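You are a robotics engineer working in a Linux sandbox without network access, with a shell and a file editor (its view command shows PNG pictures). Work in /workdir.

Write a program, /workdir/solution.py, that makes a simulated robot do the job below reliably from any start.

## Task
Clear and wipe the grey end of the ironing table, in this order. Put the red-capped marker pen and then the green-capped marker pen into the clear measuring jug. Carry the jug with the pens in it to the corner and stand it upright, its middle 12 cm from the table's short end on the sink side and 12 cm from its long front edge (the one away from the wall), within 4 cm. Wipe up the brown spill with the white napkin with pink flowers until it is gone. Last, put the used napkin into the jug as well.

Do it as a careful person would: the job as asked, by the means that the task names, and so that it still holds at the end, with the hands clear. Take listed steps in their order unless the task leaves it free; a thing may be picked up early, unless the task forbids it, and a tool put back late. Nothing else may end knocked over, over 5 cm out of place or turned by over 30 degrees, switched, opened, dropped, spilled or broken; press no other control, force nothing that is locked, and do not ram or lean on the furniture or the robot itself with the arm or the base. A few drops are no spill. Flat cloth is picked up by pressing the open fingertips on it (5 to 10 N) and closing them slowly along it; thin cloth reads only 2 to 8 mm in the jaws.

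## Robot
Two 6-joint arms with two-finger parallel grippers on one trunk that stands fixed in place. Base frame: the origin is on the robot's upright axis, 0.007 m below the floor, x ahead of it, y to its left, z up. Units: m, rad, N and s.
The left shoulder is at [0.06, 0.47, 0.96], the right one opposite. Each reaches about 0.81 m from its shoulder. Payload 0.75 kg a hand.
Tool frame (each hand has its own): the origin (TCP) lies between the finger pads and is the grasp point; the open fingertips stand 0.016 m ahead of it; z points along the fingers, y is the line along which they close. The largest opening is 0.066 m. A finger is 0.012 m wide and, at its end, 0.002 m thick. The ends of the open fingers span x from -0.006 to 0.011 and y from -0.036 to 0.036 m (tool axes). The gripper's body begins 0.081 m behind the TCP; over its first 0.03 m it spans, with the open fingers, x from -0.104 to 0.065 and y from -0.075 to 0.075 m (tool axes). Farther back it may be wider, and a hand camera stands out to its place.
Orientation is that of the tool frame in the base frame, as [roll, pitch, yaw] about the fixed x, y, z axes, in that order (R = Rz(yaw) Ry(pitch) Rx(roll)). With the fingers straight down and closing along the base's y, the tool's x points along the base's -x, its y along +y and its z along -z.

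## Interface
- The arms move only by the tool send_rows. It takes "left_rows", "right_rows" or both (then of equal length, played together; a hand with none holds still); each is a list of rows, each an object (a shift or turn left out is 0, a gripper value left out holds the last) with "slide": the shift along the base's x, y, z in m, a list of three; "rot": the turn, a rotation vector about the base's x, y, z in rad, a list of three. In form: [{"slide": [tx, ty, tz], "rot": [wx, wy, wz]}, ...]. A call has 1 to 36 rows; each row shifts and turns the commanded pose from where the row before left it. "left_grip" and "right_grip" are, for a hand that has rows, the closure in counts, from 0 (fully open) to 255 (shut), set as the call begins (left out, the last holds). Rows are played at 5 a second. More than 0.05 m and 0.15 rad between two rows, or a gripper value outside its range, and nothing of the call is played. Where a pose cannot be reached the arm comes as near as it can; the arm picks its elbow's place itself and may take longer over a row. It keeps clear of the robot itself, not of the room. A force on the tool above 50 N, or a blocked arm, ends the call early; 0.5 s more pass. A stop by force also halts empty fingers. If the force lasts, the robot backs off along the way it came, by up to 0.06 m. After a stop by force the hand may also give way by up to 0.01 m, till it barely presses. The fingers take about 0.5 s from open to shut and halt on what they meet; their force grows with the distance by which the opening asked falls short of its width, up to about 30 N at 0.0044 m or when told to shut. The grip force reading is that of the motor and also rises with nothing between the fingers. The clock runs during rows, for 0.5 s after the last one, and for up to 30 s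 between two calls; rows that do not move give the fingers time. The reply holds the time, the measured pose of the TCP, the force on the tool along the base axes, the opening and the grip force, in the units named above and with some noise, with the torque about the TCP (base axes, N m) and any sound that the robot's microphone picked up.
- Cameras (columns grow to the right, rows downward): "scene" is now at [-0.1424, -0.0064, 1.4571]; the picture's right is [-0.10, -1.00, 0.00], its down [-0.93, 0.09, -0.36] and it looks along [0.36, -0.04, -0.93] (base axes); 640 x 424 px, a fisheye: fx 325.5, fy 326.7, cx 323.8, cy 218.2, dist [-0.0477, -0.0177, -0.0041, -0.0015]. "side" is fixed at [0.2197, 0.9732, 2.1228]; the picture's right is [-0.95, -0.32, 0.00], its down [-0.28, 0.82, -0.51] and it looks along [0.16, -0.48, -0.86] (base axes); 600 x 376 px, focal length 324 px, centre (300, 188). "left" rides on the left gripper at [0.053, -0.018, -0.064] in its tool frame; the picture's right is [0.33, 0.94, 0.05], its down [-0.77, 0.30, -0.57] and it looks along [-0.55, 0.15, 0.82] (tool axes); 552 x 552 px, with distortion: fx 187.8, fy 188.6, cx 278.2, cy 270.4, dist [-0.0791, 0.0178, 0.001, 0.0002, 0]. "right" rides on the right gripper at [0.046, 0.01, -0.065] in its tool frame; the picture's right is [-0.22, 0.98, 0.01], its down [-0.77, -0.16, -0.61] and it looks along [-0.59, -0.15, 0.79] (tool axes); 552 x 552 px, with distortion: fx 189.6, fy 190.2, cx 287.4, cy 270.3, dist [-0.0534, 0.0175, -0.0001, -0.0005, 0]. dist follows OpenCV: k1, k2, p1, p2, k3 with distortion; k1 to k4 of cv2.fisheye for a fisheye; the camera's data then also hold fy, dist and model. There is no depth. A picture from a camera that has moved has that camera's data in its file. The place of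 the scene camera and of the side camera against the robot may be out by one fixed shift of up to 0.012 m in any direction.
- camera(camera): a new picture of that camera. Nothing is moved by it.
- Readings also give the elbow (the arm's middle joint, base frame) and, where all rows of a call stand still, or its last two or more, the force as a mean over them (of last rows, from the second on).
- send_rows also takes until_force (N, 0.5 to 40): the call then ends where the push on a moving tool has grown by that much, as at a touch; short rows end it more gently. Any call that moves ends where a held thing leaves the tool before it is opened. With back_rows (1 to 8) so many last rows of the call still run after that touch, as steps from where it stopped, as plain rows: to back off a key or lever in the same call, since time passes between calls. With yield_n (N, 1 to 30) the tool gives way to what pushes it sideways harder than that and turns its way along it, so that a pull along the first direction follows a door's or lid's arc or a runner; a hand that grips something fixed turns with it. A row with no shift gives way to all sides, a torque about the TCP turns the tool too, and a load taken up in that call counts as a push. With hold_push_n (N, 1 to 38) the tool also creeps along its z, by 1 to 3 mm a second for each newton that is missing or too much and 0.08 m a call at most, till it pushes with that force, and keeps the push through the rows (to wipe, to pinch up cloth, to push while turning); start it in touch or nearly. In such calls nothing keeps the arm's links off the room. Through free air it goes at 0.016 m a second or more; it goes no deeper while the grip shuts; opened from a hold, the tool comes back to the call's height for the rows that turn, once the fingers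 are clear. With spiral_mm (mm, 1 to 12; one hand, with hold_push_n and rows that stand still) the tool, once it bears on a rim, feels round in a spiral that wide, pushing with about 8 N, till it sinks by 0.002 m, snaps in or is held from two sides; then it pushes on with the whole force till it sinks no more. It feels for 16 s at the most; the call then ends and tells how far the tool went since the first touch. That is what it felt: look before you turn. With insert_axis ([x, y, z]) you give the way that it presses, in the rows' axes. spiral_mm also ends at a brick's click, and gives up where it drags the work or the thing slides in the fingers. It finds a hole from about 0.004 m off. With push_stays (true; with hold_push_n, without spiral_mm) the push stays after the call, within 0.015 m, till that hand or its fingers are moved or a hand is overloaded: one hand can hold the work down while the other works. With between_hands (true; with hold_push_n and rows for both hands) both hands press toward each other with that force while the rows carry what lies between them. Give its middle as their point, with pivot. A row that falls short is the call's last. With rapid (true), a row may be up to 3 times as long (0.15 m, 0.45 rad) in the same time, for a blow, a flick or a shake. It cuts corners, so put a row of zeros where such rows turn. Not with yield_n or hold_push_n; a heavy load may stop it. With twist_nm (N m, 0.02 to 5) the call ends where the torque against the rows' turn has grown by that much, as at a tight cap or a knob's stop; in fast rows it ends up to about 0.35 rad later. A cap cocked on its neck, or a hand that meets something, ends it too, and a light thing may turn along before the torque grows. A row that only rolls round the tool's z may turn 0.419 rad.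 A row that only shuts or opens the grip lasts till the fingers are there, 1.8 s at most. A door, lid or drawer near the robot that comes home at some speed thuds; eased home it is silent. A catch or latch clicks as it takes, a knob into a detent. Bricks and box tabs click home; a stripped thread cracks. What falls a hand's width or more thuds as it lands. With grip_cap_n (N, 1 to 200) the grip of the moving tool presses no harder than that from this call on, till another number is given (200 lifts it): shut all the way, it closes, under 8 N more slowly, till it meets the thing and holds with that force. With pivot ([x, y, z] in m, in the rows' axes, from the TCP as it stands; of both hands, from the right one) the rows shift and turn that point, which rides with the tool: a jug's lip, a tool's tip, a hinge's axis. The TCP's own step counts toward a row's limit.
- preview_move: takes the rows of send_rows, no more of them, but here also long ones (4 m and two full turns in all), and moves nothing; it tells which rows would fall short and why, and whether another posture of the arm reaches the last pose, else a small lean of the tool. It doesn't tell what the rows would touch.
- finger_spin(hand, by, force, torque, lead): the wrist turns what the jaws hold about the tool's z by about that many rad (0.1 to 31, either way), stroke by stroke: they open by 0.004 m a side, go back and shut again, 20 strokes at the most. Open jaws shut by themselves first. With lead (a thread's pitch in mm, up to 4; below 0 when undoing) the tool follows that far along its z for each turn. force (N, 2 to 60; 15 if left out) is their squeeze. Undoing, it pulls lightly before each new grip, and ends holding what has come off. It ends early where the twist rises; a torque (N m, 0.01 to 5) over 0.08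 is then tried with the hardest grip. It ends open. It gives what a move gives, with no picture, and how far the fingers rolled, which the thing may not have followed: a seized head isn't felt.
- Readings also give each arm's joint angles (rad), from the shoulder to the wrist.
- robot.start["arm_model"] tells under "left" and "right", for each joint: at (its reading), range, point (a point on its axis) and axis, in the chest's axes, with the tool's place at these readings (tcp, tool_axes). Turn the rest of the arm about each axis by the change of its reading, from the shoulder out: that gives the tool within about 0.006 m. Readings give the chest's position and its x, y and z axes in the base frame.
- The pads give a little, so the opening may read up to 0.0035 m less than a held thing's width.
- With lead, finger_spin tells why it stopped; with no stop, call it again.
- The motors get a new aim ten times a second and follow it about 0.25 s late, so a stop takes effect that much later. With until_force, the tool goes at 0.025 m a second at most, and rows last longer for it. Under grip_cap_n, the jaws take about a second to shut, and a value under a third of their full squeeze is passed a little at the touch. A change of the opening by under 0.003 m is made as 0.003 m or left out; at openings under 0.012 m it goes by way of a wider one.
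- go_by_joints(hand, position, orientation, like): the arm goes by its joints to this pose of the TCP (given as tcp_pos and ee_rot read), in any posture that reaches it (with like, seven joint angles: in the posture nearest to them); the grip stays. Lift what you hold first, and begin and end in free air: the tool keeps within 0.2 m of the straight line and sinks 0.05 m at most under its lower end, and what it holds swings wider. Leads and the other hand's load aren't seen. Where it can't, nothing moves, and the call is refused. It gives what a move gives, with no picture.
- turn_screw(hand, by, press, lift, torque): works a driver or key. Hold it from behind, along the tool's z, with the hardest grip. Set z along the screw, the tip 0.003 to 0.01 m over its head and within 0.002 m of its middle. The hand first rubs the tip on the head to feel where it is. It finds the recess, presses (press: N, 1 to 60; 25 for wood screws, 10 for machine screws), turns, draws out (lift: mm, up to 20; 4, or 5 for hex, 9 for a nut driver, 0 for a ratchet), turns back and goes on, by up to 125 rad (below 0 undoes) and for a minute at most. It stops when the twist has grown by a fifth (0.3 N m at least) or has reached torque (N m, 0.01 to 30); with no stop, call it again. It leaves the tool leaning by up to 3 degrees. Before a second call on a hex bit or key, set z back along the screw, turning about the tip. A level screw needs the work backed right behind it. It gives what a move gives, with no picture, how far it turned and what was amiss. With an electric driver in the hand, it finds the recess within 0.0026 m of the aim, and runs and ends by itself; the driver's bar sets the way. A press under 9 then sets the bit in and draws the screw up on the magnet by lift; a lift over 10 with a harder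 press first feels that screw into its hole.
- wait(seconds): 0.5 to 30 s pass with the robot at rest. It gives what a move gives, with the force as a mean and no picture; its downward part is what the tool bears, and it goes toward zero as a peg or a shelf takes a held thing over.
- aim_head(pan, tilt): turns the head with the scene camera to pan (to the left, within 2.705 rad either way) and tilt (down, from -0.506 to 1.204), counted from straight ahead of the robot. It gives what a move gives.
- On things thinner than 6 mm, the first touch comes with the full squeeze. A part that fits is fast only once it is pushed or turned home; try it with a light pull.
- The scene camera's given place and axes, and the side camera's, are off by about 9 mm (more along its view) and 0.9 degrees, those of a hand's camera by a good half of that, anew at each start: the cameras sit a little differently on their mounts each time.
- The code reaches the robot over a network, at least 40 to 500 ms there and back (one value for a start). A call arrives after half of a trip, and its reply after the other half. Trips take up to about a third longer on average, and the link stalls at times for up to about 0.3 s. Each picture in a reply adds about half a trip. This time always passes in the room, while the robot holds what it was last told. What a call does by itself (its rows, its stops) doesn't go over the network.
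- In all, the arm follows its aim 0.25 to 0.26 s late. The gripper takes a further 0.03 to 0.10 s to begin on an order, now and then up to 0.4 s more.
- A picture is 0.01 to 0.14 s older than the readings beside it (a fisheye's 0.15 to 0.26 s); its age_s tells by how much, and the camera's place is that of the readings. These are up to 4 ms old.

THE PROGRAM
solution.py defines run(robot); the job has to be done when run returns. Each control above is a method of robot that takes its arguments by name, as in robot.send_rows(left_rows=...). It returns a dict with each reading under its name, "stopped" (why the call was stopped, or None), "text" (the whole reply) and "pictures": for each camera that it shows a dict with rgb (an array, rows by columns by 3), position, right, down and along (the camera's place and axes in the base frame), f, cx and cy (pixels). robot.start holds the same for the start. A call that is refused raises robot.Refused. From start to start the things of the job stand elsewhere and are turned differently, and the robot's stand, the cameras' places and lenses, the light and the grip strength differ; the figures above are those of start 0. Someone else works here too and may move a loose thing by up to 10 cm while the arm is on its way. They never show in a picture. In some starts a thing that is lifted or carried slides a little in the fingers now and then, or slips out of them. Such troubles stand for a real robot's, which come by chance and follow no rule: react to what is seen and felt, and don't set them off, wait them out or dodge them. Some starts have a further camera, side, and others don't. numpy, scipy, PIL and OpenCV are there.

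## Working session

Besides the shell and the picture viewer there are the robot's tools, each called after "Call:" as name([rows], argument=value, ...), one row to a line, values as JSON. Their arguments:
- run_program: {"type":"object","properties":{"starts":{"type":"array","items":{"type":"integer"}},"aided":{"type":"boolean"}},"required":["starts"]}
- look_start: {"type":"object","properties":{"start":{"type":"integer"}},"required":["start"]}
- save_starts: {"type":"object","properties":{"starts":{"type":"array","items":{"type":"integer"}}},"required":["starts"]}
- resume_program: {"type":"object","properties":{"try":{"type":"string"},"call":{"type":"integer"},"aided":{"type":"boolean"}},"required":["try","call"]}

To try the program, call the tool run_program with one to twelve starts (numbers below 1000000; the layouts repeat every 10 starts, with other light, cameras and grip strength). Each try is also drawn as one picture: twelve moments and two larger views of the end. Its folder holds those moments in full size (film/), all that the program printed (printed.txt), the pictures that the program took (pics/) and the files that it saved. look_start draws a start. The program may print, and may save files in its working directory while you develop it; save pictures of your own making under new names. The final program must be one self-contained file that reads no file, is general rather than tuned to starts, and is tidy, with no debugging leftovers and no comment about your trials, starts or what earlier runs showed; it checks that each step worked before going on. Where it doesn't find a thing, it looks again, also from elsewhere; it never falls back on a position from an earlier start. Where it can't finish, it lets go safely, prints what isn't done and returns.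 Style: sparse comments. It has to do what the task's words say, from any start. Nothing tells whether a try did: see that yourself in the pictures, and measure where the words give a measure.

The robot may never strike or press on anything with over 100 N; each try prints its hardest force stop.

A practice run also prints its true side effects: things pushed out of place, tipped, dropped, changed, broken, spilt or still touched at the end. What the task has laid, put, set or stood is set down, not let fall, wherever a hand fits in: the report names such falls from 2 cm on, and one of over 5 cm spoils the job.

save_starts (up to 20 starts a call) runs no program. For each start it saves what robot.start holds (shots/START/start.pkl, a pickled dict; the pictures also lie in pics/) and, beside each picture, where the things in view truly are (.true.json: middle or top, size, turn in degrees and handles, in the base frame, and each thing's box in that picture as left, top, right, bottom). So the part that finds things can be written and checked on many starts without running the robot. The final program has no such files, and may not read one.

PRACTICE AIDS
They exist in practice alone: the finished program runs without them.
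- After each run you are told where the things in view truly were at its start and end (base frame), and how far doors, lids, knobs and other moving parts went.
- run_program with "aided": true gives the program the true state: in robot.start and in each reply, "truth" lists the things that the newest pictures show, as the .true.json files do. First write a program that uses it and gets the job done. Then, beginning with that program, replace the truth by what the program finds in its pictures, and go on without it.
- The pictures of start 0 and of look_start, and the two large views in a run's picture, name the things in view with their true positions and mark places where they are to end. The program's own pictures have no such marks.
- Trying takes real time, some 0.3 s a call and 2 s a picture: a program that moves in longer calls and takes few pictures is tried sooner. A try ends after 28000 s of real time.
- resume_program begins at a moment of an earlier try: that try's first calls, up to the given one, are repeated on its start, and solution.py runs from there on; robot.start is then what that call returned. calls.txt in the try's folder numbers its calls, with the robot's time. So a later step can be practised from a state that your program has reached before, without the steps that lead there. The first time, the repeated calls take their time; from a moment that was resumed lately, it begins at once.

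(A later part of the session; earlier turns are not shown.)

```bash
cd /workdir && sed -n 1,560p solution.py
```

```text
"""Pens into the jug, jug to the corner, spill wiped, napkin into the jug; all with the left arm."""
from copy import copy
from dataclasses import dataclass, replace
from itertools import combinations, product

import cv2
import numpy as np
from numpy.linalg import norm
from scipy import ndimage
from scipy.optimize import minimize
from scipy.sparse import coo_matrix
from scipy.sparse.csgraph import connected_components
from scipy.spatial import cKDTree
from scipy.spatial.distance import cdist
from scipy.spatial.transform import Rotation

UP = np.array([0.0, 0.0, 1.0])
JOINTS = [0, 1, 3, 4, 5, 6]
OPEN = 0.066
TIP = 0.016
FOREARM_RADIUS = 0.03
JUG_FLOOR = 0.006
# Cross sections of a finger in the tool frame: z, x from, x to, thickness.
FINGER = [(TIP, -0.004, 0.010, 0.002), (-0.015, -0.008, 0.012, 0.016),
          (-0.036, -0.012, 0.016, 0.036), (-0.081, -0.020, 0.020, 0.036)]
# Boxes round the camera, the body, its bracket and the wrist, by opposite corners.
BODY = np.array([[(0.035, -0.040, -0.10), (0.072, 0.005, -0.058)], [(-0.045, -0.075, -0.15), (0.065, 0.075, -0.081)],
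                 [(-0.104, -0.035, -0.20), (0.0, 0.035, -0.081)], [(-0.05, -0.05, -0.26), (0.05, 0.05, -0.15)]])


class Trouble(Exception):
    """A step cannot be finished."""


# ---------------------------------------------------------------- geometry

def expm(w):
    return Rotation.from_rotvec(np.reshape(w, (-1, 3))).as_matrix().reshape(np.shape(w) + (3,))


def logm(R):
    return Rotation.from_matrix(R).as_rotvec()


def about(axis, angle):
    return expm(np.multiply.outer(angle, np.eye(3)["xyz".index(axis)]))


def unit(v):
    return v / np.maximum(norm(v, axis=-1, keepdims=True), 1e-9)


def heading(angle):
    return np.stack([np.cos(angle), np.sin(angle), np.zeros_like(angle)], -1)


def bearing(v):
    return np.arctan2(v[..., 1], v[..., 0])


def wrap(angle):
    return (angle + np.pi) % (2 * np.pi) - np.pi


def at_height(p, z):
    return np.array([p[0], p[1], z])


def gap(a, b):
    return norm((np.asarray(a) - b)[..., :2], axis=-1)


def pointing(azimuth, tilt=0.0, roll=0.0, side=0.0):
    """Fingers down, swung out along the azimuth by tilt and to its left by side."""
    return about("z", azimuth) @ about("x", side) @ about("y", np.pi - tilt) @ about("z", roll)


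def finger_sections(width, sign):
    return np.array([[(x, sign * (width / 2 + y), z) for x in (x0, x1) for y in (0, thick)]
                     for z, x0, x1, thick in FINGER])


def clearance(p, R, width, points, floor):
    """The room between the hand and these points, and between its body and the floor."""
    def outside(*beyond):
        return np.sqrt(sum(np.maximum(d, 0)**2 for d in beyond)) + np.minimum(np.maximum.reduce(beyond), 0)

    x, y, z = local = ((points - p) @ R).T
    depth, *profile = np.array(FINGER[::-1]).T
    x0, x1, thick = (np.interp(z, depth, values) for values in profile)
    parts = [outside(np.maximum(x0 - x, x - x1), abs(abs(y) - (width + thick) / 2) - thick / 2,
                     np.maximum(depth[0] - z, z - TIP))]
    parts += [outside(*np.maximum(low[:, None] - local, local - high[:, None])) for low, high in BODY]
    return np.min(parts, initial=p[2] + (BODY * R[2]).min(1).sum(1).min() - floor)


def tip_drop(R, width):
    """How far the lowest corner of the fingertips lies under the TCP."""
    return -(R[..., 2, :] @ np.vstack([finger_sections(width, sign)[0] for sign in (-1, 1)]).T).min(-1)


class Chain:
    """Kinematics of the left arm and the errors of its joint zeros, camera mount and footing."""

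    def __init__(self, start):
        model = start["arm_model"]["left"]
        point = np.array(model["point"])
        self.shoulder = point[1] + start["chest position"]
        self.upper = norm(point[3] - point[1])
        self.fore = norm(point[5] - point[3])
        self.hand = norm(model["tcp"] - point[5])
        upper = about("z", model["at"][0]) @ (point[3] - point[1])
        self.kink = np.arctan2(upper[0], upper[2]) - model["at"][1]
        self.low, self.high = np.array(model["range"])[JOINTS].T
        self.low[2:5] = self.kink + 0.42, -2.0, 0.25
        self.high[3:5] = 2.0, 2.12
        self.errors = np.zeros(12)
        self.lean = np.eye(3)

    def forward(self, q):
        yaw, a, b = about("z", -q[0]), q[1] + self.kink, q[1] + q[2]
        wrist = yaw @ [self.upper * np.sin(a) + self.fore * np.sin(b), 0,
                       self.upper * np.cos(a) + self.fore * np.cos(b)]
        R = yaw @ about("y", b) @ about("z", -q[3]) @ about("y", q[4]) @ about("z", -q[5])
        return self.shoulder + wrist + self.hand * R[:, 2], R

    def arm_angles(self, wrist):
        """The arm's azimuth, the upper arm's angle from upright and the elbow's bend."""
        reach = wrist - self.shoulder
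        out, up = gap(reach, 0), reach[..., 2]
        cosine = (out**2 + up**2 - self.upper**2 - self.fore**2) / (2 * self.upper * self.fore)
        bend = np.arccos(np.clip(cosine, -1, 1))
        a = np.arctan2(out, up) - np.arctan2(self.fore * np.sin(bend), self.upper + self.fore * np.cos(bend))
        return bearing(reach), a, bend

    def forearm(self, p, R):
        wrist = p - self.hand * R[:, 2]
        yaw, a, _ = self.arm_angles(wrist)
        return np.linspace(wrist, self.shoulder + self.upper * (np.sin(a) * heading(yaw) + np.cos(a) * UP), 20)

    def inverse(self, p, R):
        yaw, a, bend = self.arm_angles(p - self.hand * R[..., 2])
        M = np.swapaxes(about("z", yaw) @ about("y", a + bend), -1, -2) @ R
        return np.stack([-yaw, a - self.kink, bend + self.kink, -np.arctan2(M[..., 1, 2], M[..., 0, 2]),
                         np.arccos(np.clip(M[..., 2, 2], -1, 1)), -np.arctan2(M[..., 2, 1], -M[..., 2, 0])], -1)

    def joints(self, p, R):
        """The joint readings at a true pose."""
        return self.inverse(self.shoulder + (p - self.shoulder) @ self.lean, self.lean.T @ R) - self.errors[:6]

    def pose(self, q, errors=None):
        """The true pose at these joint readings."""
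        p, R = self.forward(q + (self.errors if errors is None else errors)[:6])
        return self.shoulder + self.lean @ (p - self.shoulder), self.lean @ R

    def as_read(self, p, R):
        return self.forward(self.joints(p, R))

    def as_true(self, p, R):
        return self.pose(self.inverse(p, R))

    def slack(self, p, R):
        """The least angle that any joint has left at this pose; below zero it is out of reach."""
        q = self.joints(p, R)
        return np.minimum(q - self.low, self.high - q).min(-1) - 0.05

    def nearest(self, p, R):
        """A pose within reach at the same height, drawn in or turned as little as needed."""
        for _ in range(60):
            q = self.joints(p, R)
            if q[2] < self.low[2] + 0.05:
                p = p - 0.006 * heading(self.azimuth(p - self.hand * R[:, 2]))
            elif self.slack(p, R) < -0.005:
                R = self.pose(q.clip(self.low + 0.05, self.high - 0.05))[1]
            else:
                break
        return p, R

    def ascent(self, p, R, height):
        """Poses from this one up to the height, yielding little by little to the joints' limits."""
        poses = [self.nearest(p, R)]
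        for z in np.linspace(p[2], height, 1 + 3 * int(max(0, height - p[2] + 0.02) / 0.027))[1:]:
            poses.append(self.nearest(at_height(poses[-1][0], z), poses[-1][1]))
        return poses[::3]

    def azimuth(self, p):
        return bearing(p - self.shoulder)


# ---------------------------------------------------------------- pictures

class Grid:
    """A level raster: columns run along x, rows along y."""

    def __init__(self, centre, half, step):
        self.step = step
        self.origin = np.array([centre[0] - half, centre[1] - half, centre[2]])
        cells = np.arange(int(2 * half / step) + 1)
        self.points = self.point(np.stack(np.meshgrid(cells, cells), -1))

    def point(self, cell):
        cell = np.asarray(cell, float)
        return self.origin + self.step * np.concatenate([cell, 0 * cell[..., :1]], -1)

    def cell(self, p):
        return (np.asarray(p) - self.origin)[..., :2] / self.step

    def disc(self, radius):
        n = 2 * max(1, round(radius / self.step)) + 1
        return cv2.getStructuringElement(cv2.MORPH_ELLIPSE, (n, n))


def lookup(image, uv):
    flat = uv.reshape(-1, uv.shape[-2], 2).astype(np.float32)
    found = cv2.remap(image, flat, None, cv2.INTER_LINEAR, borderMode=cv2.BORDER_CONSTANT)
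    return found.reshape(uv.shape[:-1] + image.shape[2:])


class View:
    """A picture with its camera."""

    def __init__(self, picture):
        self.rgb = np.ascontiguousarray(picture["rgb"], np.uint8)
        self.place = np.array(picture["position"], float)
        self.axes = expm(logm(np.array([picture[k] for k in ("right", "down", "along")]).T))
        self.focal = np.array([picture["f"], picture.get("fy", picture["f"])])
        self.middle = np.array([picture["cx"], picture["cy"]])
        self.dist = np.array(picture.get("dist", np.zeros(5)), float)
        self.fisheye = picture.get("model") == "fisheye"
        self.free = np.zeros(self.rgb.shape[:2], np.uint8)
        self.free[3:-3, 3:-3] = 255

    def pixels(self, points):
        local = (np.asarray(points) - self.place) @ self.axes
        xy = (local[..., :2] / np.maximum(local[..., 2:], 1e-4)).clip(-8, 8)
        r2, d = (xy**2).sum(-1, keepdims=True), self.dist
        if self.fisheye:
            r = np.sqrt(r2) + 1e-9
            angle = np.arctan(r)
            xy = xy * angle * np.polyval([*d[::-1], 1], angle**2) / r
        else:
            # Far outside the picture the polynomial may fold back, so it is used only while it rises.
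            radial, skew, r = [d[4], d[1], d[0], 1], d[[3, 2]], np.linspace(0, 3, 31)
            limit = r[np.argmax(r * np.polyval(radial, r**2))]
            xy = xy * (np.polyval(radial, np.minimum(r2, limit**2)) + 2 * (xy @ skew)[..., None]) + r2 * skew
        return (xy * self.focal + self.middle).clip(-3000, 3000)

    def local_rays(self, uv):
        K = np.array([[self.focal[0], 0, self.middle[0]], [0, self.focal[1], self.middle[1]], [0, 0, 1]])
        uv = np.asarray(uv, float).reshape(-1, 1, 2)
        if self.fisheye:
            xy = cv2.fisheye.undistortPoints(uv, K, self.dist)
        else:
            xy = cv2.undistortPointsIter(uv, K, self.dist, None, None, (3, 30, 1e-6))
        return unit(np.c_[xy[:, 0], np.ones(len(xy))])

    def hide(self, points):
        cv2.fillConvexPoly(self.free, cv2.convexHull(self.pixels(points).astype(np.int32)), 0)
        return self

    def without(self, mask, margin):
        view = copy(self)
        view.free = self.free * (cv2.dilate(mask, np.ones((2 * margin + 1,) * 2)) == 0)
        return view

    def sample(self, points, image=None):
        """The picture at these points of the room, and which of them it shows."""
        uv = self.pixels(points)
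        return lookup(self.rgb if image is None else image, uv), lookup(self.free, uv) == 255


class HandView(View):
    """A picture of the hand camera, placed by the calibrated arm, with the fingers masked."""

    def __init__(self, picture, chain, read_pose, width):
        super().__init__(picture)
        self.chain, self.joints, self.width = chain, chain.inverse(*read_pose), width
        p, R = read_pose
        self.mount = R.T @ (self.place - p), R.T @ self.axes
        self.settle()

    def pose(self, errors):
        p, R = self.chain.pose(self.joints, errors)
        return p + R @ (self.mount[0] + errors[9:]), R @ expm(errors[6:9]) @ self.mount[1]

    def settle(self):
        self.place, self.axes = self.pose(self.chain.errors)
        self.tool = p, R = self.chain.pose(self.joints)
        hidden = np.zeros_like(self.free)
        for sign in (-1, 1):
            sections = finger_sections(self.width, sign)
            for a, b in zip(sections, sections[1:]):
                uv = self.pixels(np.linspace(a, b, 5).reshape(-1, 3) @ R.T + p)
                cv2.fillConvexPoly(hidden, cv2.convexHull(uv.astype(np.int32)), 255)
        hidden[int(0.88 * len(hidden)):] = 255
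        margin = 15 if self.chain.errors.any() else 41
        self.free[3:-3, 3:-3] = 255 - cv2.dilate(hidden, np.ones((margin, margin), np.uint8))[3:-3, 3:-3]


# ---------------------------------------------------------------- calibration

@dataclass
class Features:
    ground: np.ndarray
    rays: np.ndarray
    codes: np.ndarray
    angles: np.ndarray


def features(view, grid):
    """SIFT features of the picture as it would look from straight above."""
    rgb, seen = view.sample(grid.points)
    grey = cv2.cvtColor(rgb, cv2.COLOR_RGB2GRAY)
    sift = cv2.SIFT_create(1500, contrastThreshold=0.012)
    keys = [k for k in sift.detect(grey, cv2.erode(seen.astype(np.uint8), grid.disc(0.008))) if k.size < 22]
    keys, codes = sift.compute(grey, keys + [cv2.KeyPoint(0, 0, 2)] * max(0, 2 - len(keys)))
    ground = grid.point(np.array([k.pt for k in keys]) - 0.25)
    return Features(ground, view.local_rays(view.pixels(ground)), unit(np.sqrt(codes)),
                    np.radians([k.angle for k in keys]))


def feature_tracks(views, found, tolerance):
    """Marks seen in three views or more: for each sighting its view, its mark and its ray."""
    first = np.cumsum([0] + [len(f.rays) for f in found])
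    links = []
    for i, j in combinations(range(len(views)), 2):
        a, b, base = found[i], found[j], views[j].place - views[i].place
        off_plane = unit(np.cross(a.rays @ views[i].axes.T, base)) @ views[j].axes @ b.rays.T
        possible = ((abs(off_plane) < tolerance) & (np.cos(a.angles[:, None] - b.angles) > 0.92)
                    & (cdist(a.ground, b.ground) < 0.7 * (norm(base) + tolerance)))
        likeness = np.where(possible, a.codes @ b.codes.T, 0)
        each, best = np.arange(len(likeness)), likeness.argmax(1)
        second, top = np.partition(likeness, -2, axis=1)[:, -2:].T
        good = (1 - top < 0.5 * (1 - np.maximum(second, 0.88))) & (likeness.argmax(0)[best] == each)
        links.append(np.c_[each + first[i], best + first[j]][good])
    links = np.vstack(links)
    _, mark = connected_components(coo_matrix((np.ones(len(links)), links.T), (first[-1],) * 2), directed=False)
    owner = np.repeat(np.arange(len(views)), np.diff(first))
    sightings = coo_matrix((np.ones(len(mark)), (mark, owner))).toarray()
    keep = (sightings[mark, owner] == 1) & ((sightings == 1).sum(1) >= 3)[mark]
    return owner[keep], np.unique(mark[keep], return_inverse=True)[1], np.vstack([f.rays for f in found])[keep]


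def calibrate(chain, views, centre):
    """Finds the chain's errors from overlapping views. Returns the marks that it placed in the room."""
    grid = Grid(centre, 0.55, 0.0015)
    found = [features(view, grid) for view in views]
    for tolerance in (0.25, 0.03, 0.01):
        marks = bundle_adjust(chain, views, centre, *feature_tracks(views, found, tolerance))
    return marks


def bundle_adjust(chain, views, centre, owner, mark, rays):
    if len(mark) < 90:
        return np.zeros((0, 3))
    spread = np.repeat([0.008, 0.06, 0.006, 0.005], 3)
    noise = 0.002

    def per_mark(values):
        total = np.zeros((mark.max() + 1,) + values.shape[1:])
        np.add.at(total, mark, values)
        return total

    def sight_lines(errors):
        places, axes = map(np.array, zip(*(v.pose(errors) for v in views)))
        return places[owner], np.einsum("nij,nj->ni", axes[owner], rays)

    def misses(errors):
        start, along = sight_lines(errors)
        return unit(points[mark] - start) - along

    errors = chain.errors.copy()
    start, along = sight_lines(errors)
    hits = start + along * (centre[2] - start[:, 2:]) / np.minimum(along[:, 2:], -0.1)
    points = per_mark(hits) / np.bincount(mark)[:, None]
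    for tolerance in np.r_[np.geomspace(0.08, noise, 25), [noise] * 8]:
        miss = misses(errors)
        weight = (1 / (1 + (norm(miss, axis=1) / tolerance)**2) / tolerance**2)[:, None, None]
        reach = points[mark] - sight_lines(errors)[0]
        u = unit(reach)
        by_point = (np.eye(3) - u[:, :, None] * u[:, None]) / norm(reach, axis=1)[:, None, None]
        by_error = np.stack([(misses(errors + d) - miss) / 1e-5 for d in 1e-5 * np.eye(12)], -1)
        doubt = np.linalg.inv(per_mark(weight * by_point @ by_point) + 25 * np.eye(3))
        cross = per_mark(weight * by_point @ by_error)
        pull = per_mark(weight * by_point @ miss[..., None])
        passed = np.swapaxes(cross, 1, 2) @ doubt
        weighted = np.swapaxes(weight * by_error, 1, 2)
        normal = (weighted @ by_error).sum(0) - (passed @ cross).sum(0) + np.diag(spread**-2)
        slope = ((weighted @ miss[..., None]).sum(0) - (passed @ pull).sum(0))[:, 0] + errors / spread**2
        step = -np.linalg.solve(normal, slope)
        errors = errors + step
        points = points - (doubt @ (pull + cross @ step[:, None]))[..., 0].clip(-0.05, 0.05)
    fits = norm(misses(errors), axis=1) < 2.5 * noise
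    if fits.mean() < 0.5:
        return np.zeros((0, 3))
    chain.errors = errors
    for view in views:
        view.settle()
    return points[(per_mark(1.0 * ~fits) == 0) & (doubt[:, 2, 2] < 0.007**2)]


def level(chain, views, marks, centre):
    """Leans the chain so that the table is level. Returns the table's height and the levelled marks."""
    near = marks[(gap(marks, centre) < 0.45) & (abs(marks[:, 2] - centre[2]) < 0.2)] - centre
    if len(near) < 30:
        return None, marks
    terms = np.c_[near[:, :2], np.ones(len(near))]
    weight = 1 / np.sqrt((cdist(near, near) < 0.05).sum(1))
    bins = np.arange(-0.22, 0.22, 0.001)
    slopes = np.array(list(product(np.linspace(-0.045, 0.045, 13), repeat=2)))
    votes = ndimage.gaussian_filter1d(
        [np.histogram(near[:, 2] - near[:, :2] @ s, bins, weights=weight)[0] for s in slopes], 3)
    lowest = np.argmax(votes.max(0) > 0.5 * votes.max())
    i, k = np.unravel_index((votes * (np.arange(votes.shape[1]) < lowest + 25)).argmax(), votes.shape)
    plane = np.r_[slopes[i], bins[k]]
    for _ in range(20):
        weighted = terms.T * weight * np.exp(-((terms @ plane - near[:, 2]) / 0.005)**2)
        plane = np.linalg.solve(weighted @ terms + np.diag([0.01, 0.01, 0]), weighted @ near[:, 2])
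    turn = expm([-plane[1], plane[0], 0])
    chain.lean = turn @ chain.lean
    for view in views:
        view.settle()
    levelled = chain.shoulder + (np.vstack([centre + plane[2] * UP, marks]) - chain.shoulder) @ turn.T
    return levelled[0, 2], levelled[1:]


# ---------------------------------------------------------------- colours and maps

def ramp(x, low, high):
    return np.clip((x - low) / (high - low), 0, 1).astype(np.float32)


def blur(image, sigma):
    return cv2.GaussianBlur(image.astype(np.float32), (0, 0), sigma)


def log_colour(view):
    return np.log(blur(view.rgb, 0.7) + 10)


def stack(views, images, points):
    values, seen = zip(*(v.sample(points, image) for v, image in zip(views, images)))
    return np.array(values), np.array(seen)


def consensus(values, seen, share=0.5):
    """For each cell, this quantile of the views that show it; 0 where none does."""
    seen = seen.reshape(seen.shape + (1,) * (values.ndim - seen.ndim))
    rank = (share * np.maximum(seen.sum(0) - 1, 0)).astype(int)
    chosen = np.take_along_axis(np.sort(np.where(seen, values, np.inf), 0), rank[None], 0)[0]
    return np.where(seen.any(0), chosen, 0).astype(np.float32)


def blobs(mask):
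    """The connected parts of a mask, largest first."""
    count, labels, stats, _ = cv2.connectedComponentsWithStats(mask.astype(np.uint8))
    return [labels == k for k in sorted(range(1, count), key=lambda k: -stats[k, cv2.CC_STAT_AREA])[:40]]


def peaks(score, count=3):
    cells = map(tuple, np.argwhere(score == ndimage.maximum_filter(score, 15)))
    return sorted(cells, key=lambda cell: -score[cell])[:count]


def climb(score, start, steps):
    start = np.array(start, float)
    best = minimize(lambda x: -score(x), start, method="Nelder-Mead", options={
        "initial_simplex": np.vstack([start, start + np.diag(steps)]), "xatol": 5e-4, "fatol": 1e-3, "maxfev": 160})
    return -best.fun, best.x


class Palette:
    """How much each pixel looks like a thing's colour, judged against the table's grey."""

    def __init__(self, grey):
        self.grey = grey

    def tones(self, view):
        return np.moveaxis(log_colour(view) - self.grey, -1, 0)

    def red(self, view):
        r, g, b = self.tones(view)
        return ramp(r - np.maximum(g, b), 0.25, 0.55) * ramp(r + g - 2 * b, 0.35, 0.65) * ramp(r, -0.1, 0.25)

    def green(self, view):
        r, g, b = self.tones(view)
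        return ramp(g - r, 0.22, 0.45) * ramp(g - b, 0.15, 0.3)

    def white(self, view):
        tones = self.tones(view)
        return ramp(tones.min(0), 0.25, 0.55) * ramp(np.ptp(tones, axis=0), 0.45, 0.3)

    def pink(self, view):
        r, g, b = self.tones(view)
        return ramp(r - g, 0.15, 0.35) * ramp(b - g, -0.15, -0.03)

    def cloth(self, view):
        """All that may be the napkin, lit, shaded or stained."""
        r, g, b = self.tones(view)
        return ((r > 0.4) | (g - b > 0.09) | (self.pink(view) > 0.5)).astype(np.float32)

    def brown(self, view):
        r, g, b = self.tones(view)
        return ramp(r - b, 0.08, 0.4) * ramp(g - b, 0.0, 0.12) * ramp(r, 0.35, 0.2)

    def folds(self, view):
        """The patches of cloth that are large enough to be the napkin at close range."""
        like = cv2.morphologyEx(self.cloth(view), cv2.MORPH_OPEN, np.ones((5, 5)))
        large = [blob for blob in blobs(like) if blob.sum() > 0.07 * view.focal.prod()]
        return sum(large, 0 * like)


# ---------------------------------------------------------------- the table

ROUNDED_EDGE = 0.005
GREY_END = 0.68


@dataclass
class Table:
    corner: np.ndarray
    to_sink: np.ndarray
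    to_wall: np.ndarray

    def point(self, from_end, from_front):
        return self.corner - from_end * self.to_sink + from_front * self.to_wall

    def inset(self, p):
        return np.minimum((self.corner - p) @ self.to_sink, (p - self.corner) @ self.to_wall)

    def at_grey_end(self, p):
        return (self.inset(p) > 0) & ((self.corner - p) @ self.to_sink < GREY_END)


def find_table(views, centre, shoulder):
    """The table's front corner on the sink side, and the colour of its grey cover."""
    grid = Grid(centre, 0.69, 0.003)
    colours, seen = stack(views, [log_colour(v) for v in views], grid.points)
    middle = consensus(colours, seen)
    scatter = consensus(norm(colours - middle, axis=-1), seen, 0.7)
    near = (seen.sum(0) >= 5) & (gap(grid.points, shoulder) < gap(centre, shoulder))
    grey = np.median(middle[near & (scatter <= np.median(scatter[near]))], 0)
    edges, plain = 0, []
    for colour, shown in zip(colours, seen):
        tone = blur(colour - grey, 1)
        slope = (np.gradient(tone, axis=1) + 1j * np.gradient(tone, axis=0)).mean(-1)
        edges += ndimage.binary_erosion(shown, iterations=5) * slope**2 / (abs(slope)**2 + 0.025**2)
        plain.append(ramp(abs(tone.mean(-1)), 0.5, 0.3) * ramp(np.ptp(tone, axis=-1), 0.13, 0.06))
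    edges /= seen.sum(0) + 1
    cover = consensus(np.array(plain), seen, 0.35)
    best, span = (0.15, None), np.arange(-230, 231) * grid.step
    for angle in bearing(centre - shoulder) + np.radians(np.arange(-50, 50, 0.5)):
        wall, sink = heading(angle), heading(angle - np.pi / 2)
        points = centre - span[:, None] * sink + span[:, None, None] * wall
        cells = grid.cell(points)
        line, top = lookup((edges * np.exp(-2j * angle)).real.astype(np.float32), cells), lookup(cover, cells)
        score = 1
        for across, sign, length in ((0, 1, 161), (1, -1, 81)):
            drop = np.roll(top, -5, across) * (1 - 0.7 * np.roll(top, 5, across))
            score = score * ndimage.uniform_filter1d(sign * line * drop, length, 1 - across, mode="constant",
```

```bash
cd /workdir && sed -n 561,1080p solution.py
```

```text
                                                     origin=-(length // 2)).clip(0)**0.5
        peak = np.unravel_index(score.argmax(), score.shape)
        if score[peak] > best[0]:
            best = score[peak], Table(points[peak] + ROUNDED_EDGE * (sink - wall), sink, wall)
    return best[1], grey


def cover_marks(views, table):
    """Points of the grey cover, at the heights where the views agree on its mottling."""
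    grid = Grid(table.point(0.28, 0.16), 0.33, 0.003)
    images = [log_colour(v).mean(-1) for v in views]
    lifts, agreement = np.arange(-0.02, 0.0201, 0.002), []
    for lift in lifts:
        total = squares = 0
        for value, seen in zip(*stack(views, images, grid.points + lift * UP)):
            detail = blur(value, 1) - blur(value, 4)
            calm = ndimage.binary_erosion(seen & (abs(detail) < 0.07), iterations=4)
            total, squares = total + detail * calm, squares + detail**2 * calm
        agreement.append(blur(total**2 - squares, 8) / (blur(squares, 8) + 1e-4))
    agreement, points = np.array(agreement)[:, ::8, ::8], grid.points[::8, ::8]
    weight = (agreement - 0.9 * agreement.max(0)).clip(1e-9)
    points = points + (np.tensordot(lifts, weight, 1) / weight.sum(0))[..., None] * UP
    clear = agreement.max(0) - np.maximum(agreement[0], agreement[-1]) > 0.5
    return points[clear & (table.inset(points) > 0.03)]


def find_clutter(views, palette, table, known, marks):
    """Points round whatever bulky thing stands on the table, apart from the known points."""
    grid = Grid(table.point(0.4, 0.4), 0.4, 0.004)
    tones = consensus(*stack(views, [log_colour(v) - palette.grey for v in views], grid.points))
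    strange = ((np.ptp(tones, axis=-1) > 0.16) | (tones.mean(-1) > 0.4)) & (table.inset(grid.points) > 0.02)
    strange &= cKDTree(known[:, :2]).query(grid.points[..., :2])[0] > 0.015
    strange = cv2.morphologyEx(strange.astype(np.uint8), cv2.MORPH_CLOSE, grid.disc(0.008))
    points = [np.zeros((0, 3))]
    for blob in blobs(cv2.morphologyEx(strange, cv2.MORPH_OPEN, grid.disc(0.028))):
        heights = marks[lookup(blob.astype(np.uint8), grid.cell(marks)[None])[0] > 0, 2] - table.corner[2]
        height = np.percentile(heights, 80) + 0.005 if len(heights) >= 5 else 0.13
        outline = cv2.findContours(blob.astype(np.uint8), cv2.RETR_EXTERNAL, cv2.CHAIN_APPROX_NONE)[0][0][::3, 0]
        points += [grid.point(outline) + z * UP for z in np.arange(height, 0.02, -0.03)]
        points.append(grid.points[::7, ::7][blob[::7, ::7]] + height * UP)
    return np.vstack(points)


# ---------------------------------------------------------------- pens

@dataclass
class Pen:
    middle: np.ndarray
    axis: np.ndarray
    length: float

    @property
    def radius(self):
        return 0.066 * self.length

    def line(self, start=-0.5, end=0.5):
        return self.middle + np.linspace(start, end, 15)[:, None] * self.length * self.axis

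    def points(self, margin=0.0):
        across = np.linalg.svd(self.axis[None])[2][1]
        ring = expm(np.outer(np.arange(8) * np.pi / 4, self.axis)) @ across
        return (self.line()[:, None] + (self.radius + margin) * ring).reshape(-1, 3)

    def seen_from(self, p, R):
        return Pen((self.middle - p) @ R, self.axis @ R, self.length)


def find_pen(views, palette, colour, around, reach):
    """A lying pen with this cap; its axis points to the cap."""
    grid = Grid(around + 0.01 * UP, reach, 0.002)
    cap, seen = stack(views, [getattr(palette, colour)(v) for v in views], grid.points)
    white, _ = stack(views, [palette.white(v) for v in views], grid.points)
    cap = np.array([cv2.morphologyEx(glossy, cv2.MORPH_CLOSE, grid.disc(0.006)) for glossy in cap])
    maps = np.dstack([consensus(cap, seen), consensus(white * (1 - cap), seen)])
    along, across = np.arange(-0.59, 0.6, 0.02), np.array([-0.1, -0.04, 0, 0.04, 0.1])
    on_cap, on_barrel = (along > 0.13) & (along < 0.5), (along > -0.42) & (along < 0.1)

    def score(x):
        spots = x[3] * (along[:, None] * heading(x[2]) + across[:, None, None] * heading(x[2] + np.pi / 2))
        values = lookup(maps, grid.cell(at_height(x, 0) + spots))
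        c, w = (values[1:4].mean(0) - 0.6 * values[[0, 4]].mean(0)).T
        body = (c - w.clip(0))[on_cap].mean(), (w - c.clip(0))[on_barrel].mean()
        return (0.5 * min(body) + 0.25 * sum(body) + 0.1 * c[abs(along + 0.46) < 0.04].mean()
                - 0.25 * (c + w)[abs(along) > 0.5].mean())

    def fit(x):
        x = climb(score, x, steps)[1]
        ends = product(np.linspace(-0.03, 0.03, 13), np.linspace(0.12, 0.17, 11))
        slid = max(([*(x[:2] + shift * heading(x[2])[:2]), x[2], length] for shift, length in ends), key=score)
        return climb(score, slid, steps / 2)

    guesses, steps = [], np.array([0.004, 0.004, 0.06, 0.01])
    for blob in blobs(cv2.erode(maps[..., 0], grid.disc(0.003)) > 0.4):
        spot = grid.points[blob].mean(0)
        guesses.append(max(([*(spot - 0.043 * heading(a))[:2], a, 0.138] for a in np.arange(0, 6.28, 0.1)), key=score))
    fits = [fit(x) for x in sorted(guesses, key=score)[-3:]]
    quality, x = max(fits, key=lambda one: one[0], default=(0, None))
    if quality < 0.5 or not 0.1 < x[3] < 0.18:
        return None
    return Pen(at_height(x, around[2] + 0.063 * x[3]), heading(x[2]), 0.955 * x[3])


def pen_in_place(view, palette, colour, pen):
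    shares = []
    for line, tone in ((pen.line(0.18, 0.45), getattr(palette, colour)), (pen.line(-0.36, 0.05), palette.white)):
        value, seen = view.sample(line[None] + 0.5 * pen.radius * UP, cv2.dilate(tone(view), np.ones((7, 7))))
        shares.append((value[seen].sum() + 1) / (seen.sum() + 1))
    return min(shares) > 0.5


# ---------------------------------------------------------------- the jug

@dataclass
class Jug:
    """Its measures are shares of its height; yaw points to the handle."""
    foot: np.ndarray
    height: float
    yaw: float
    BASE, RIM = 0.331, 0.407

    @property
    def middle(self):
        return self.foot + self.height / 2 * UP

    @property
    def top(self):
        return self.foot + self.height * UP

    @property
    def place(self):
        """The middle of the area that it takes up, which the handle draws a little to its side."""
        return self.local((0.05, 0, 0))

    def radius(self, share=1.0):
        return self.height * (self.BASE + share * (self.RIM - self.BASE))

    def ring(self, angles, share=1.0):
        spout = 0.08 * self.height * np.exp(-(wrap(angles - self.yaw - np.pi) / 0.33)**2) * share**6
        return self.foot + share * self.height * UP + (self.radius(share) + spout)[..., None] * heading(angles)

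    def local(self, points):
        return self.foot + self.height * np.asarray(points) @ about("z", self.yaw).T

    def inside(self, step=0.004):
        span = np.arange(-self.radius(), self.radius(), step)
        cells = np.stack(np.meshgrid(span, span, np.arange(JUG_FLOOR, 1.05 * self.height, step)), -1).reshape(-1, 3)
        return self.foot + cells[gap(cells, 0) < self.radius(cells[:, 2] / self.height) - step]

    def points(self):
        wall = [self.ring(np.linspace(0, 2 * np.pi, 60), share) for share in np.linspace(0, 1, 15)]
        bends = [(0.42, 0.92), (0.62, 0.9), (0.7, 0.72), (0.68, 0.18)]
        handle = [np.linspace((x0, y, z0), (x1, y, z1), 8)
                  for (x0, z0), (x1, z1) in zip(bends, bends[1:]) for y in (-0.08, 0.08)]
        return np.vstack(wall + [self.local(np.vstack(handle))])


class JugFinder:
    """The clear jug shows as a pale disc on the table, a bright line of a rim and a pale handle."""
    ANGLES = np.linspace(0, 2 * np.pi, 72, endpoint=False)
    OFFSETS = np.mgrid[-40:41, -40:41][::-1]

    def __init__(self, views):
        self.views, self.images = views, [log_colour(v).mean(-1) for v in views]

    def evidence(self, points, measure):
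        values, seen = stack(self.views, self.images, points)
        seen = seen.all(1)
        return (measure(*np.swapaxes(values, 0, 1)) * seen).sum((0, -1)) / (seen.sum((0, -1)) + 0.2 * seen.shape[-1])

    def base(self, jug):
        rings = jug.ring(self.ANGLES, 0.02) + np.array([-0.003, 0.003])[:, None, None] * heading(self.ANGLES)
        return self.evidence(rings, lambda inner, outer: ((inner - outer) / 0.12).clip(-1, 1))

    def rim(self, jug, width=0.004):
        rings = jug.ring(self.ANGLES) + np.array([-width, 0, width])[:, None, None] * heading(self.ANGLES)
        return self.evidence(rings, lambda inner, on, outer: ((2 * on - inner - outer) / 0.24).clip(-1, 1))

    def handle(self, jug):
        lines = [[(x, y, 0.89) for x in np.linspace(0.46, 0.62, 8)] for y in (-0.12, -0.04, 0.04, 0.12)]
        return self.evidence(jug.local(lines), lambda a, b, c, d: (np.minimum(b - a, c - d) / 0.1).clip(-0.5, 1))

    def overhead(self, grid):
        values, seen = stack(self.views, self.images, grid.points)
        seen = ndimage.binary_erosion(seen, np.ones((1, 9, 9)))
        return values, seen / (seen.sum(0) + 0.5)

    def by_base(self, around, reach, heights):
        grid = Grid(around, reach, 0.002)
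        values, weight = self.overhead(grid)
        dy, dx = np.gradient(np.array([blur(v, 1) for v in values]), axis=(1, 2))
        slopes = (np.array([dx, dy]) * weight / (np.hypot(dx, dy) + 0.02)).sum(1)
        distance, scores = norm(self.OFFSETS, axis=0), []
        for height in heights:
            ring = np.exp(-(distance - Jug.BASE * height / grid.step)**2)
            kernels = -self.OFFSETS * ring / np.maximum(distance, 1) / ring.sum()
            scores.append(sum(cv2.filter2D(s, -1, k, borderType=cv2.BORDER_CONSTANT) for s, k in zip(slopes, kernels)))
        which = np.argmax(scores, 0)
        return [Jug(grid.points[cell], heights[which[cell]], 0.0) for cell in peaks(np.max(scores, 0))]

    def by_rim(self, around, reach, height):
        grid = Grid(around + height * UP, reach, 0.002)
        values, weight = self.overhead(grid)
        lines = np.array([((blur(v, 0.7) - blur(v, 2)) / 0.03).clip(-1, 1) for v in values])
        ring = np.exp(-(norm(self.OFFSETS, axis=0) - Jug.RIM * height / grid.step)**2)
        score = cv2.filter2D((lines * weight).sum(0), -1, ring, borderType=cv2.BORDER_CONSTANT)
        return [Jug(grid.points[cell] - height * UP, height, 0.0) for cell in peaks(score)]

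    def fit(self, jug, sized):
        def shaped(x):
            return Jug(at_height(x, jug.foot[2]), jug.height if sized else x[3], x[2])

        def turned():
            return max((replace(jug, yaw=a) for a in self.ANGLES), key=lambda j: self.handle(j) + 4 * self.rim(j))

        def score(x):
            return 0.6 * self.rim(shaped(x), width) + 0.35 * self.base(shaped(x)) + 0.05 * self.handle(shaped(x))

        for width in (0.008, 0.004):
            jug, count = turned(), 3 if sized else 4
            quality, x = climb(score, [*jug.foot[:2], jug.yaw, jug.height][:count], [0.002, 0.002, 0.05, 0.003][:count])
            jug = shaped(x)
        return max(quality, 0.9 * self.rim(jug)), jug

    def confirms(self, jug):
        nudges = [np.array([x, y, 0]) for x, y in product(np.linspace(-0.004, 0.004, 5), repeat=2)]
        rim = max(self.rim(replace(jug, foot=jug.foot + nudge)) for nudge in nudges)
        return rim > 0.29

    def find(self, around, reach, height=None):
        guesses = self.by_base(around, reach, [height] if height else np.arange(0.115, 0.185, 0.004))
        if height:
            guesses = guesses[:2] + self.by_rim(around, reach, height)[:2] + [Jug(around, height, 0.0)]
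        fits = [self.fit(jug, bool(height)) for jug in guesses]
        quality, jug = max(fits, key=lambda fit: fit[0])
        return jug if quality > 0.35 and self.rim(jug) > 0.25 else None


def find_contents(views, palette, jug):
    """The points in the jug that look like a pen from every side, and the caps' colours among them."""
    points = jug.inside()
    tones, seen = stack(views, [np.dstack([palette.red(v), palette.green(v), palette.white(v)]) for v in views],
                        points[:, None])
    solid = (seen.sum(0) >= 2) & (consensus(tones.sum(-1), seen, 0) > 0.5)
    counts = (((tones > 0.5) & seen[..., None]).sum(0)[solid] >= 2).sum(0)
    return points[solid[:, 0]], [colour for colour, count in zip(("red", "green"), counts) if count >= 12]


# ---------------------------------------------------------------- napkin and spill

@dataclass
class Patch:
    """Something flat, as the points of the table that it covers."""
    points: np.ndarray

    @property
    def middle(self):
        return self.points.mean(0)


def find_napkin(views, palette, table, around, reach):
    """The largest patch of cloth on the table in which pale and pink are mixed."""
    def tones(view):
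        pale = ramp(np.ptp(palette.tones(view), axis=0), 0.42, 0.3) * (1 - palette.pink(view))
        return np.dstack([palette.cloth(view), palette.cloth(view) * pale, palette.pink(view)])

    grid = Grid(around + 0.003 * UP, reach, 0.003)
    values, seen = stack(views, [tones(v) for v in views], grid.points)
    cloth = (blur(consensus(values[..., 0], seen), 0.8) > 0.45) & table.at_grey_end(grid.points)
    pale, pink = (cloth * (values[..., k] * seen).sum(0) / np.maximum(seen.sum(0), 1) for k in (1, 2))
    whole = cv2.morphologyEx(cloth.astype(np.uint8), cv2.MORPH_OPEN, grid.disc(0.015))
    for patch in blobs(whole & (blur(pink, 10) > 0.025) & (blur(pale, 10) > 0.2)):
        if pink[patch].mean() > 0.06 and pale[patch].mean() > 0.45 and patch.sum() * grid.step**2 > 0.005:
            return Patch(grid.points[ndimage.binary_fill_holes(patch)])
    return None


def napkin_in_place(view, palette, napkin):
    value, seen = view.sample(napkin.points[::5, None], palette.cloth(view))
    return (value[seen] > 0.3).sum() > 0.8 * seen.sum()


def find_spill(views, palette, table, around, reach):
    grid = Grid(around, reach, 0.002)
    brown = consensus(*stack(views, [palette.brown(v) for v in views], grid.points))
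    dark = consensus(*stack(views, [palette.tones(v)[1] for v in views], grid.points)) < -0.15
    wet = ((blur(brown, 1) > 0.5) & dark & (table.inset(grid.points) > 0.01)).astype(np.uint8)
    patches = blobs(cv2.morphologyEx(wet, cv2.MORPH_OPEN, grid.disc(0.008)))
    return Patch(grid.points[patches[0]]) if patches and patches[0].sum() * grid.step**2 > 0.001 else None


def find_drops(views, palette, spots):
    """Those of these points of the table that look brown wherever they show, and those that show nowhere."""
    brown, seen = stack(views, [cv2.dilate(palette.brown(v), np.ones((3, 3))) for v in views], spots[:, None])
    return spots[consensus(brown, seen, 0)[:, 0] > 0.4], spots[~seen.any(0)[:, 0]]


def find_folds(views, palette, jug):
    """The share of the jug that the napkin seems to fill, and the ways in which it hangs out over the rim."""
    images, ways = [palette.folds(v) for v in views], heading(JugFinder.ANGLES)
    inside, over = (consensus(*stack(views, images, points[:, None]), 0)[:, 0] > 0.5
                    for points in (jug.inside(0.008), jug.top + 0.003 * UP + (jug.radius() + 0.007) * ways))
    return inside.mean(), ways[over]


def spot_napkin(view, around):
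    """The napkin's rough place in a distant picture: where small pink spots lie thickest on white."""
    grid = Grid(around, 1.1, 0.005)
    colours = log_colour(view)
    tones, seen = view.sample(grid.points, colours - np.median(colours[view.rgb.min(-1) > 20], 0))
    redness, light = tones[..., 0] - tones[..., 1], tones[..., 1].copy()
    ground_redness = cv2.morphologyEx(redness, cv2.MORPH_OPEN, grid.disc(0.03))
    ground_light = cv2.morphologyEx(light, cv2.MORPH_CLOSE, grid.disc(0.03))
    spots = ramp(redness - ground_redness, 0.08, 0.25) * ramp(ground_light - light, 0.1, 0.3)
    score = blur(spots * ramp(abs(ground_redness), 0.25, 0.15) * ramp(ground_light, -0.1, 0.15) * seen, 12)
    return grid.points[blobs(score > 0.7 * score.max())[0]].mean(0) if score.max() > 0.12 else None


# ---------------------------------------------------------------- the arm

SAG = 0.04


class Arm:
    """Moves the left hand to true poses."""

    def __init__(self, robot):
        self.robot = robot
        self.chain = Chain(robot.start)
        self.note(robot.start)
        self.aim, self.shut = self.read_pose, False

    def note(self, reply):
        self.read_pose = (np.array(reply["left_tcp_pos"], float),
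                          Rotation.from_euler("xyz", reply["left_ee_rot"]).as_matrix())
        self.width = float(reply["left_gripper_width"])

    @property
    def pose(self):
        return self.chain.as_true(*self.read_pose)

    @property
    def target(self):
        return self.chain.as_true(*self.aim)

    @property
    def holds(self):
        return self.shut and self.width > 0.0008

    def play(self, poses, rest=0, **options):
        """Sends the aim through these true poses; False if it was cut short."""
        aims = [self.chain.as_read(*pose) for pose in poses]
        aims += [aims[-1] if aims else self.aim] * rest
        for k in range(0, len(aims), 36):
            part = aims[k:k + 36]
            rows = [{"slide": (p - p0).tolist(), "rot": logm(R @ R0.T).tolist()}
                    for (p0, R0), (p, R) in zip([self.aim] + part, part)]
            reply = self.robot.send_rows(left_rows=rows, **options)
            self.note(reply)
            if reply["stopped"] or "out of reach" in reply["text"]:
                # After a stop the robot aims so that the sagging arm rests where it is.
                p, R = self.read_pose
                self.aim = p + bool(reply["stopped"]) * SAG * gap(p, self.chain.shoulder)**2 * UP, R
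                return False
            self.aim = part[-1]
        return True

    def path(self, start, end, step, turn):
        """A straight line with the wrist turning by its joints; by the joints alone where the line is out of reach."""
        q0, q1 = self.chain.joints(*start), self.chain.joints(*end)
        count = 1
        while True:
            shares = np.linspace(0, 1, count + 1)
            places, turns = map(np.array, zip(*(self.chain.pose(q0 + s * (q1 - q0)) for s in shares)))
            line = np.linspace(places[0], places[-1], count + 1)
            slack = self.chain.slack(line, turns)
            if slack.min() >= min(0, slack[0], slack[-1]) - 0.02:
                places = line
            over = max(norm(np.diff(places, axis=0), axis=1).max() / step,
                       norm(logm(turns[1:] @ np.swapaxes(turns[:-1], 1, 2)), axis=1).max() / turn)
            if over <= 1:
                return list(zip(places, turns))[1:]
            count = max(count + 1, int(count * over))

    def move(self, *poses, step=0.03, turn=0.13, rest=0, **options):
        stops = [self.target, *poses]
        return self.play([pose for a, b in zip(stops, stops[1:]) for pose in self.path(a, b, step, turn)],
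                         rest, **options)

    def shift(self, by, **options):
        p, R = self.target
        return self.move((p + by, R), **options)

    def steer(self, p, R, within=0.002, tries=3, **options):
        """Moves the aim on by what the soft joints have left undone."""
        for _ in range(tries):
            (at, facing), (aim, turn) = self.pose, self.target
            if norm(p - at) < within and norm(logm(R @ facing.T)) < 0.02:
                break
            if not self.move((p + (aim - at).clip(-0.025, 0.025), R @ facing.T @ turn), step=0.012, rest=1, **options):
                return False
        return True

    def touch_down(self, height, step=0.004, count=14):
        """Sinks in steps until the hand presses on what is expected to stop it at this height."""
        for _ in range(count):
            before = self.pose[0][2]
            if not self.shift(-step * UP):
                return False
            now = self.pose[0][2]
            signs = int(before - now < 0.4 * step) + int(now < height + 0.005)
            if now - self.target[0][2] > (0.02, 0.013, 0.0055)[signs]:
                return True
        return False

    def ease(self):
        """Takes back the push of a hand that has touched down; friction keeps it where it is."""
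        return self.shift((max(self.pose[0][2] - self.target[0][2], -0.004) + 0.004) * UP)

    def travel(self, p, R, height, **options):
        """Goes up to this height, across and down."""
        up, down = self.chain.ascent(*self.pose, height), self.chain.ascent(p, R, height)
        return self.move(*up[1:], *down[::-1], rest=1, **options)

    def grip(self, width, rest=1, **options):
        self.shut = width == 0
        return self.play([], rest, left_grip=int(np.clip(round(255 * (1 - width / OPEN)), 0, 255)), **options)

    def close(self):
        """Shuts the fingers, anew if a stop has halted them."""
        return any(self.grip(0, rest=2) for _ in range(3))

    def look(self):
        picture = self.robot.camera(camera="left")["pictures"]["left"]
        return HandView(picture, self.chain, self.read_pose, self.width)

    def look_from(self, p, R):
        self.move(self.chain.nearest(p, R), rest=1)
        return self.look()


# ---------------------------------------------------------------- choosing poses

PEEK_TILT = 0.25


def choices(*options):
    return np.array(list(product(*options)), float).T


def turned(turns, vector):
    return np.einsum("...ij,...j->...i", turns, vector)


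class Planner:
    AROUND = np.radians(np.arange(0, 360, 10))
    DEPTHS = np.linspace(0.008, 0.043, 6)

    def __init__(self, chain, table, clutter):
        self.chain, self.table, self.clutter = chain, table, clutter

    def best(self, merit, slack, room, wanted):
        """The candidate with the most merit once its lack of room is counted; room is costly, so ask few."""
        merit = merit + 2 * np.minimum(slack, 0.12)
        winner, most = None, -np.inf
        for k in [k for k in np.argsort(-merit) if slack[k] >= 0][:3000]:
            if merit[k] <= most:
                break
            free = room(k)
            if free > 0 and merit[k] - max(0, 1 - free / wanted) > most:
                winner, most = k, merit[k] - max(0, 1 - free / wanted)
        if winner is None:
            raise Trouble("no pose within reach leaves room for the hand")
        return winner

    def room(self, p, R, width, *things):
        points = np.vstack([self.clutter[gap(self.clutter, p) < 0.25], *things])
        forearm = cdist(self.chain.forearm(p, R), points).min(initial=1) - FOREARM_RADIUS
        return min(forearm, clearance(p, R, width, points, self.table.corner[2]))

    def pen_grasp(self, pen, width, others):
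        """By one end, with the fingers slanting along it, so that it can be turned nearly upright."""
        way, inset, tilt, roll, lean = choices((-1, 1), (0.022, 0.034, 0.05), (0.7, 0.6, 0.45), (0, np.pi),
                                               np.linspace(-0.5, 0.5, 11))
        along = way[:, None] * pen.axis
        R = pointing(bearing(along), tilt, roll, lean)
        spot = pen.middle - along * (pen.length / 2 - inset)[:, None]
        back = (tip_drop(R, 2 * pen.radius) - pen.radius) / -R[:, 2, 2]
        p = spot - back[:, None] * R[:, :, 2]
        merit = 2 * tilt - 0.3 * (roll > 0) - 15 * inset - 2 * abs(lean) - 0.3 * (self.table.inset(spot) < 0.01)
        slack = np.minimum(self.chain.slack(p, R), self.chain.slack(p + 0.04 * UP, R))
        k = self.best(merit, slack,
                      lambda k: min(self.room(p[k] + z * UP, R[k], width, others) for z in (0, 0.05)), 0.012)
        return p[k], R[k], replace(pen, axis=along[k])

    def pen_drop(self, held, jug, width, contents):
        """The pose at which the held pen, given in the tool frame, stands on the jug's bottom."""
        azimuth, slant, side, offset, hover = choices(self.AROUND, np.linspace(0.1, 0.7, 7), np.linspace(-0.3, 0.3, 5),
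                                                      np.linspace(-0.2, 0.8, 6), (0.002, 0.008))
        upright = about("y", -np.arctan2(held.axis[0], held.axis[2]))
        R = pointing(azimuth, slant, np.pi * (held.axis[0] > 0), side) @ upright
        play = jug.radius(0) - held.radius - 0.004
        foot = jug.foot + turned(about("z", azimuth), np.c_[offset * play, 0.07 * side, 0 * side])
        p = foot + (JUG_FLOOR + hover + held.radius * np.sin(slant))[:, None] * UP - turned(R, held.line()[-1])
        spare = play - gap(foot, jug.foot)
        merit = 40 * np.minimum(spare, 0.012) - 0.5 * abs(side) - 0.2 * abs(slant - 0.35) - 25 * hover
        if len(contents):
            body = p + np.array([turned(R, point) for point in held.line()[::3]])
            way_in = body[-1] + np.linspace(0, jug.height, 7)[:, None, None] * UP
            distance = cKDTree(contents).query(np.vstack([body, way_in]), distance_upper_bound=held.radius)[0]
            merit -= 1.5 * (1 - distance / held.radius).clip(0).mean(0)
        slack = np.minimum(self.chain.slack(p, R), self.chain.slack(p + (jug.height + 0.015) * UP, R))
        wall = jug.points()
        k = self.best(merit, np.where(spare < 0, -1, slack), lambda k: self.room(p[k], R[k], width, wall), 0.015)
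        return p[k], R[k]

    def jug_carry(self, jug, goal, width, contents, away_from):
        """A pinch of the rim, and the turn that the jug makes on its way to the goal."""
        angle, tilt, roll, turn = choices(self.AROUND, np.linspace(-0.6, 0.6, 9), (0, np.pi),
                                          np.linspace(-2.4, 2.4, 13))
        R = pointing(angle + np.pi / 2, tilt, roll, Jug.RIM - Jug.BASE)
```

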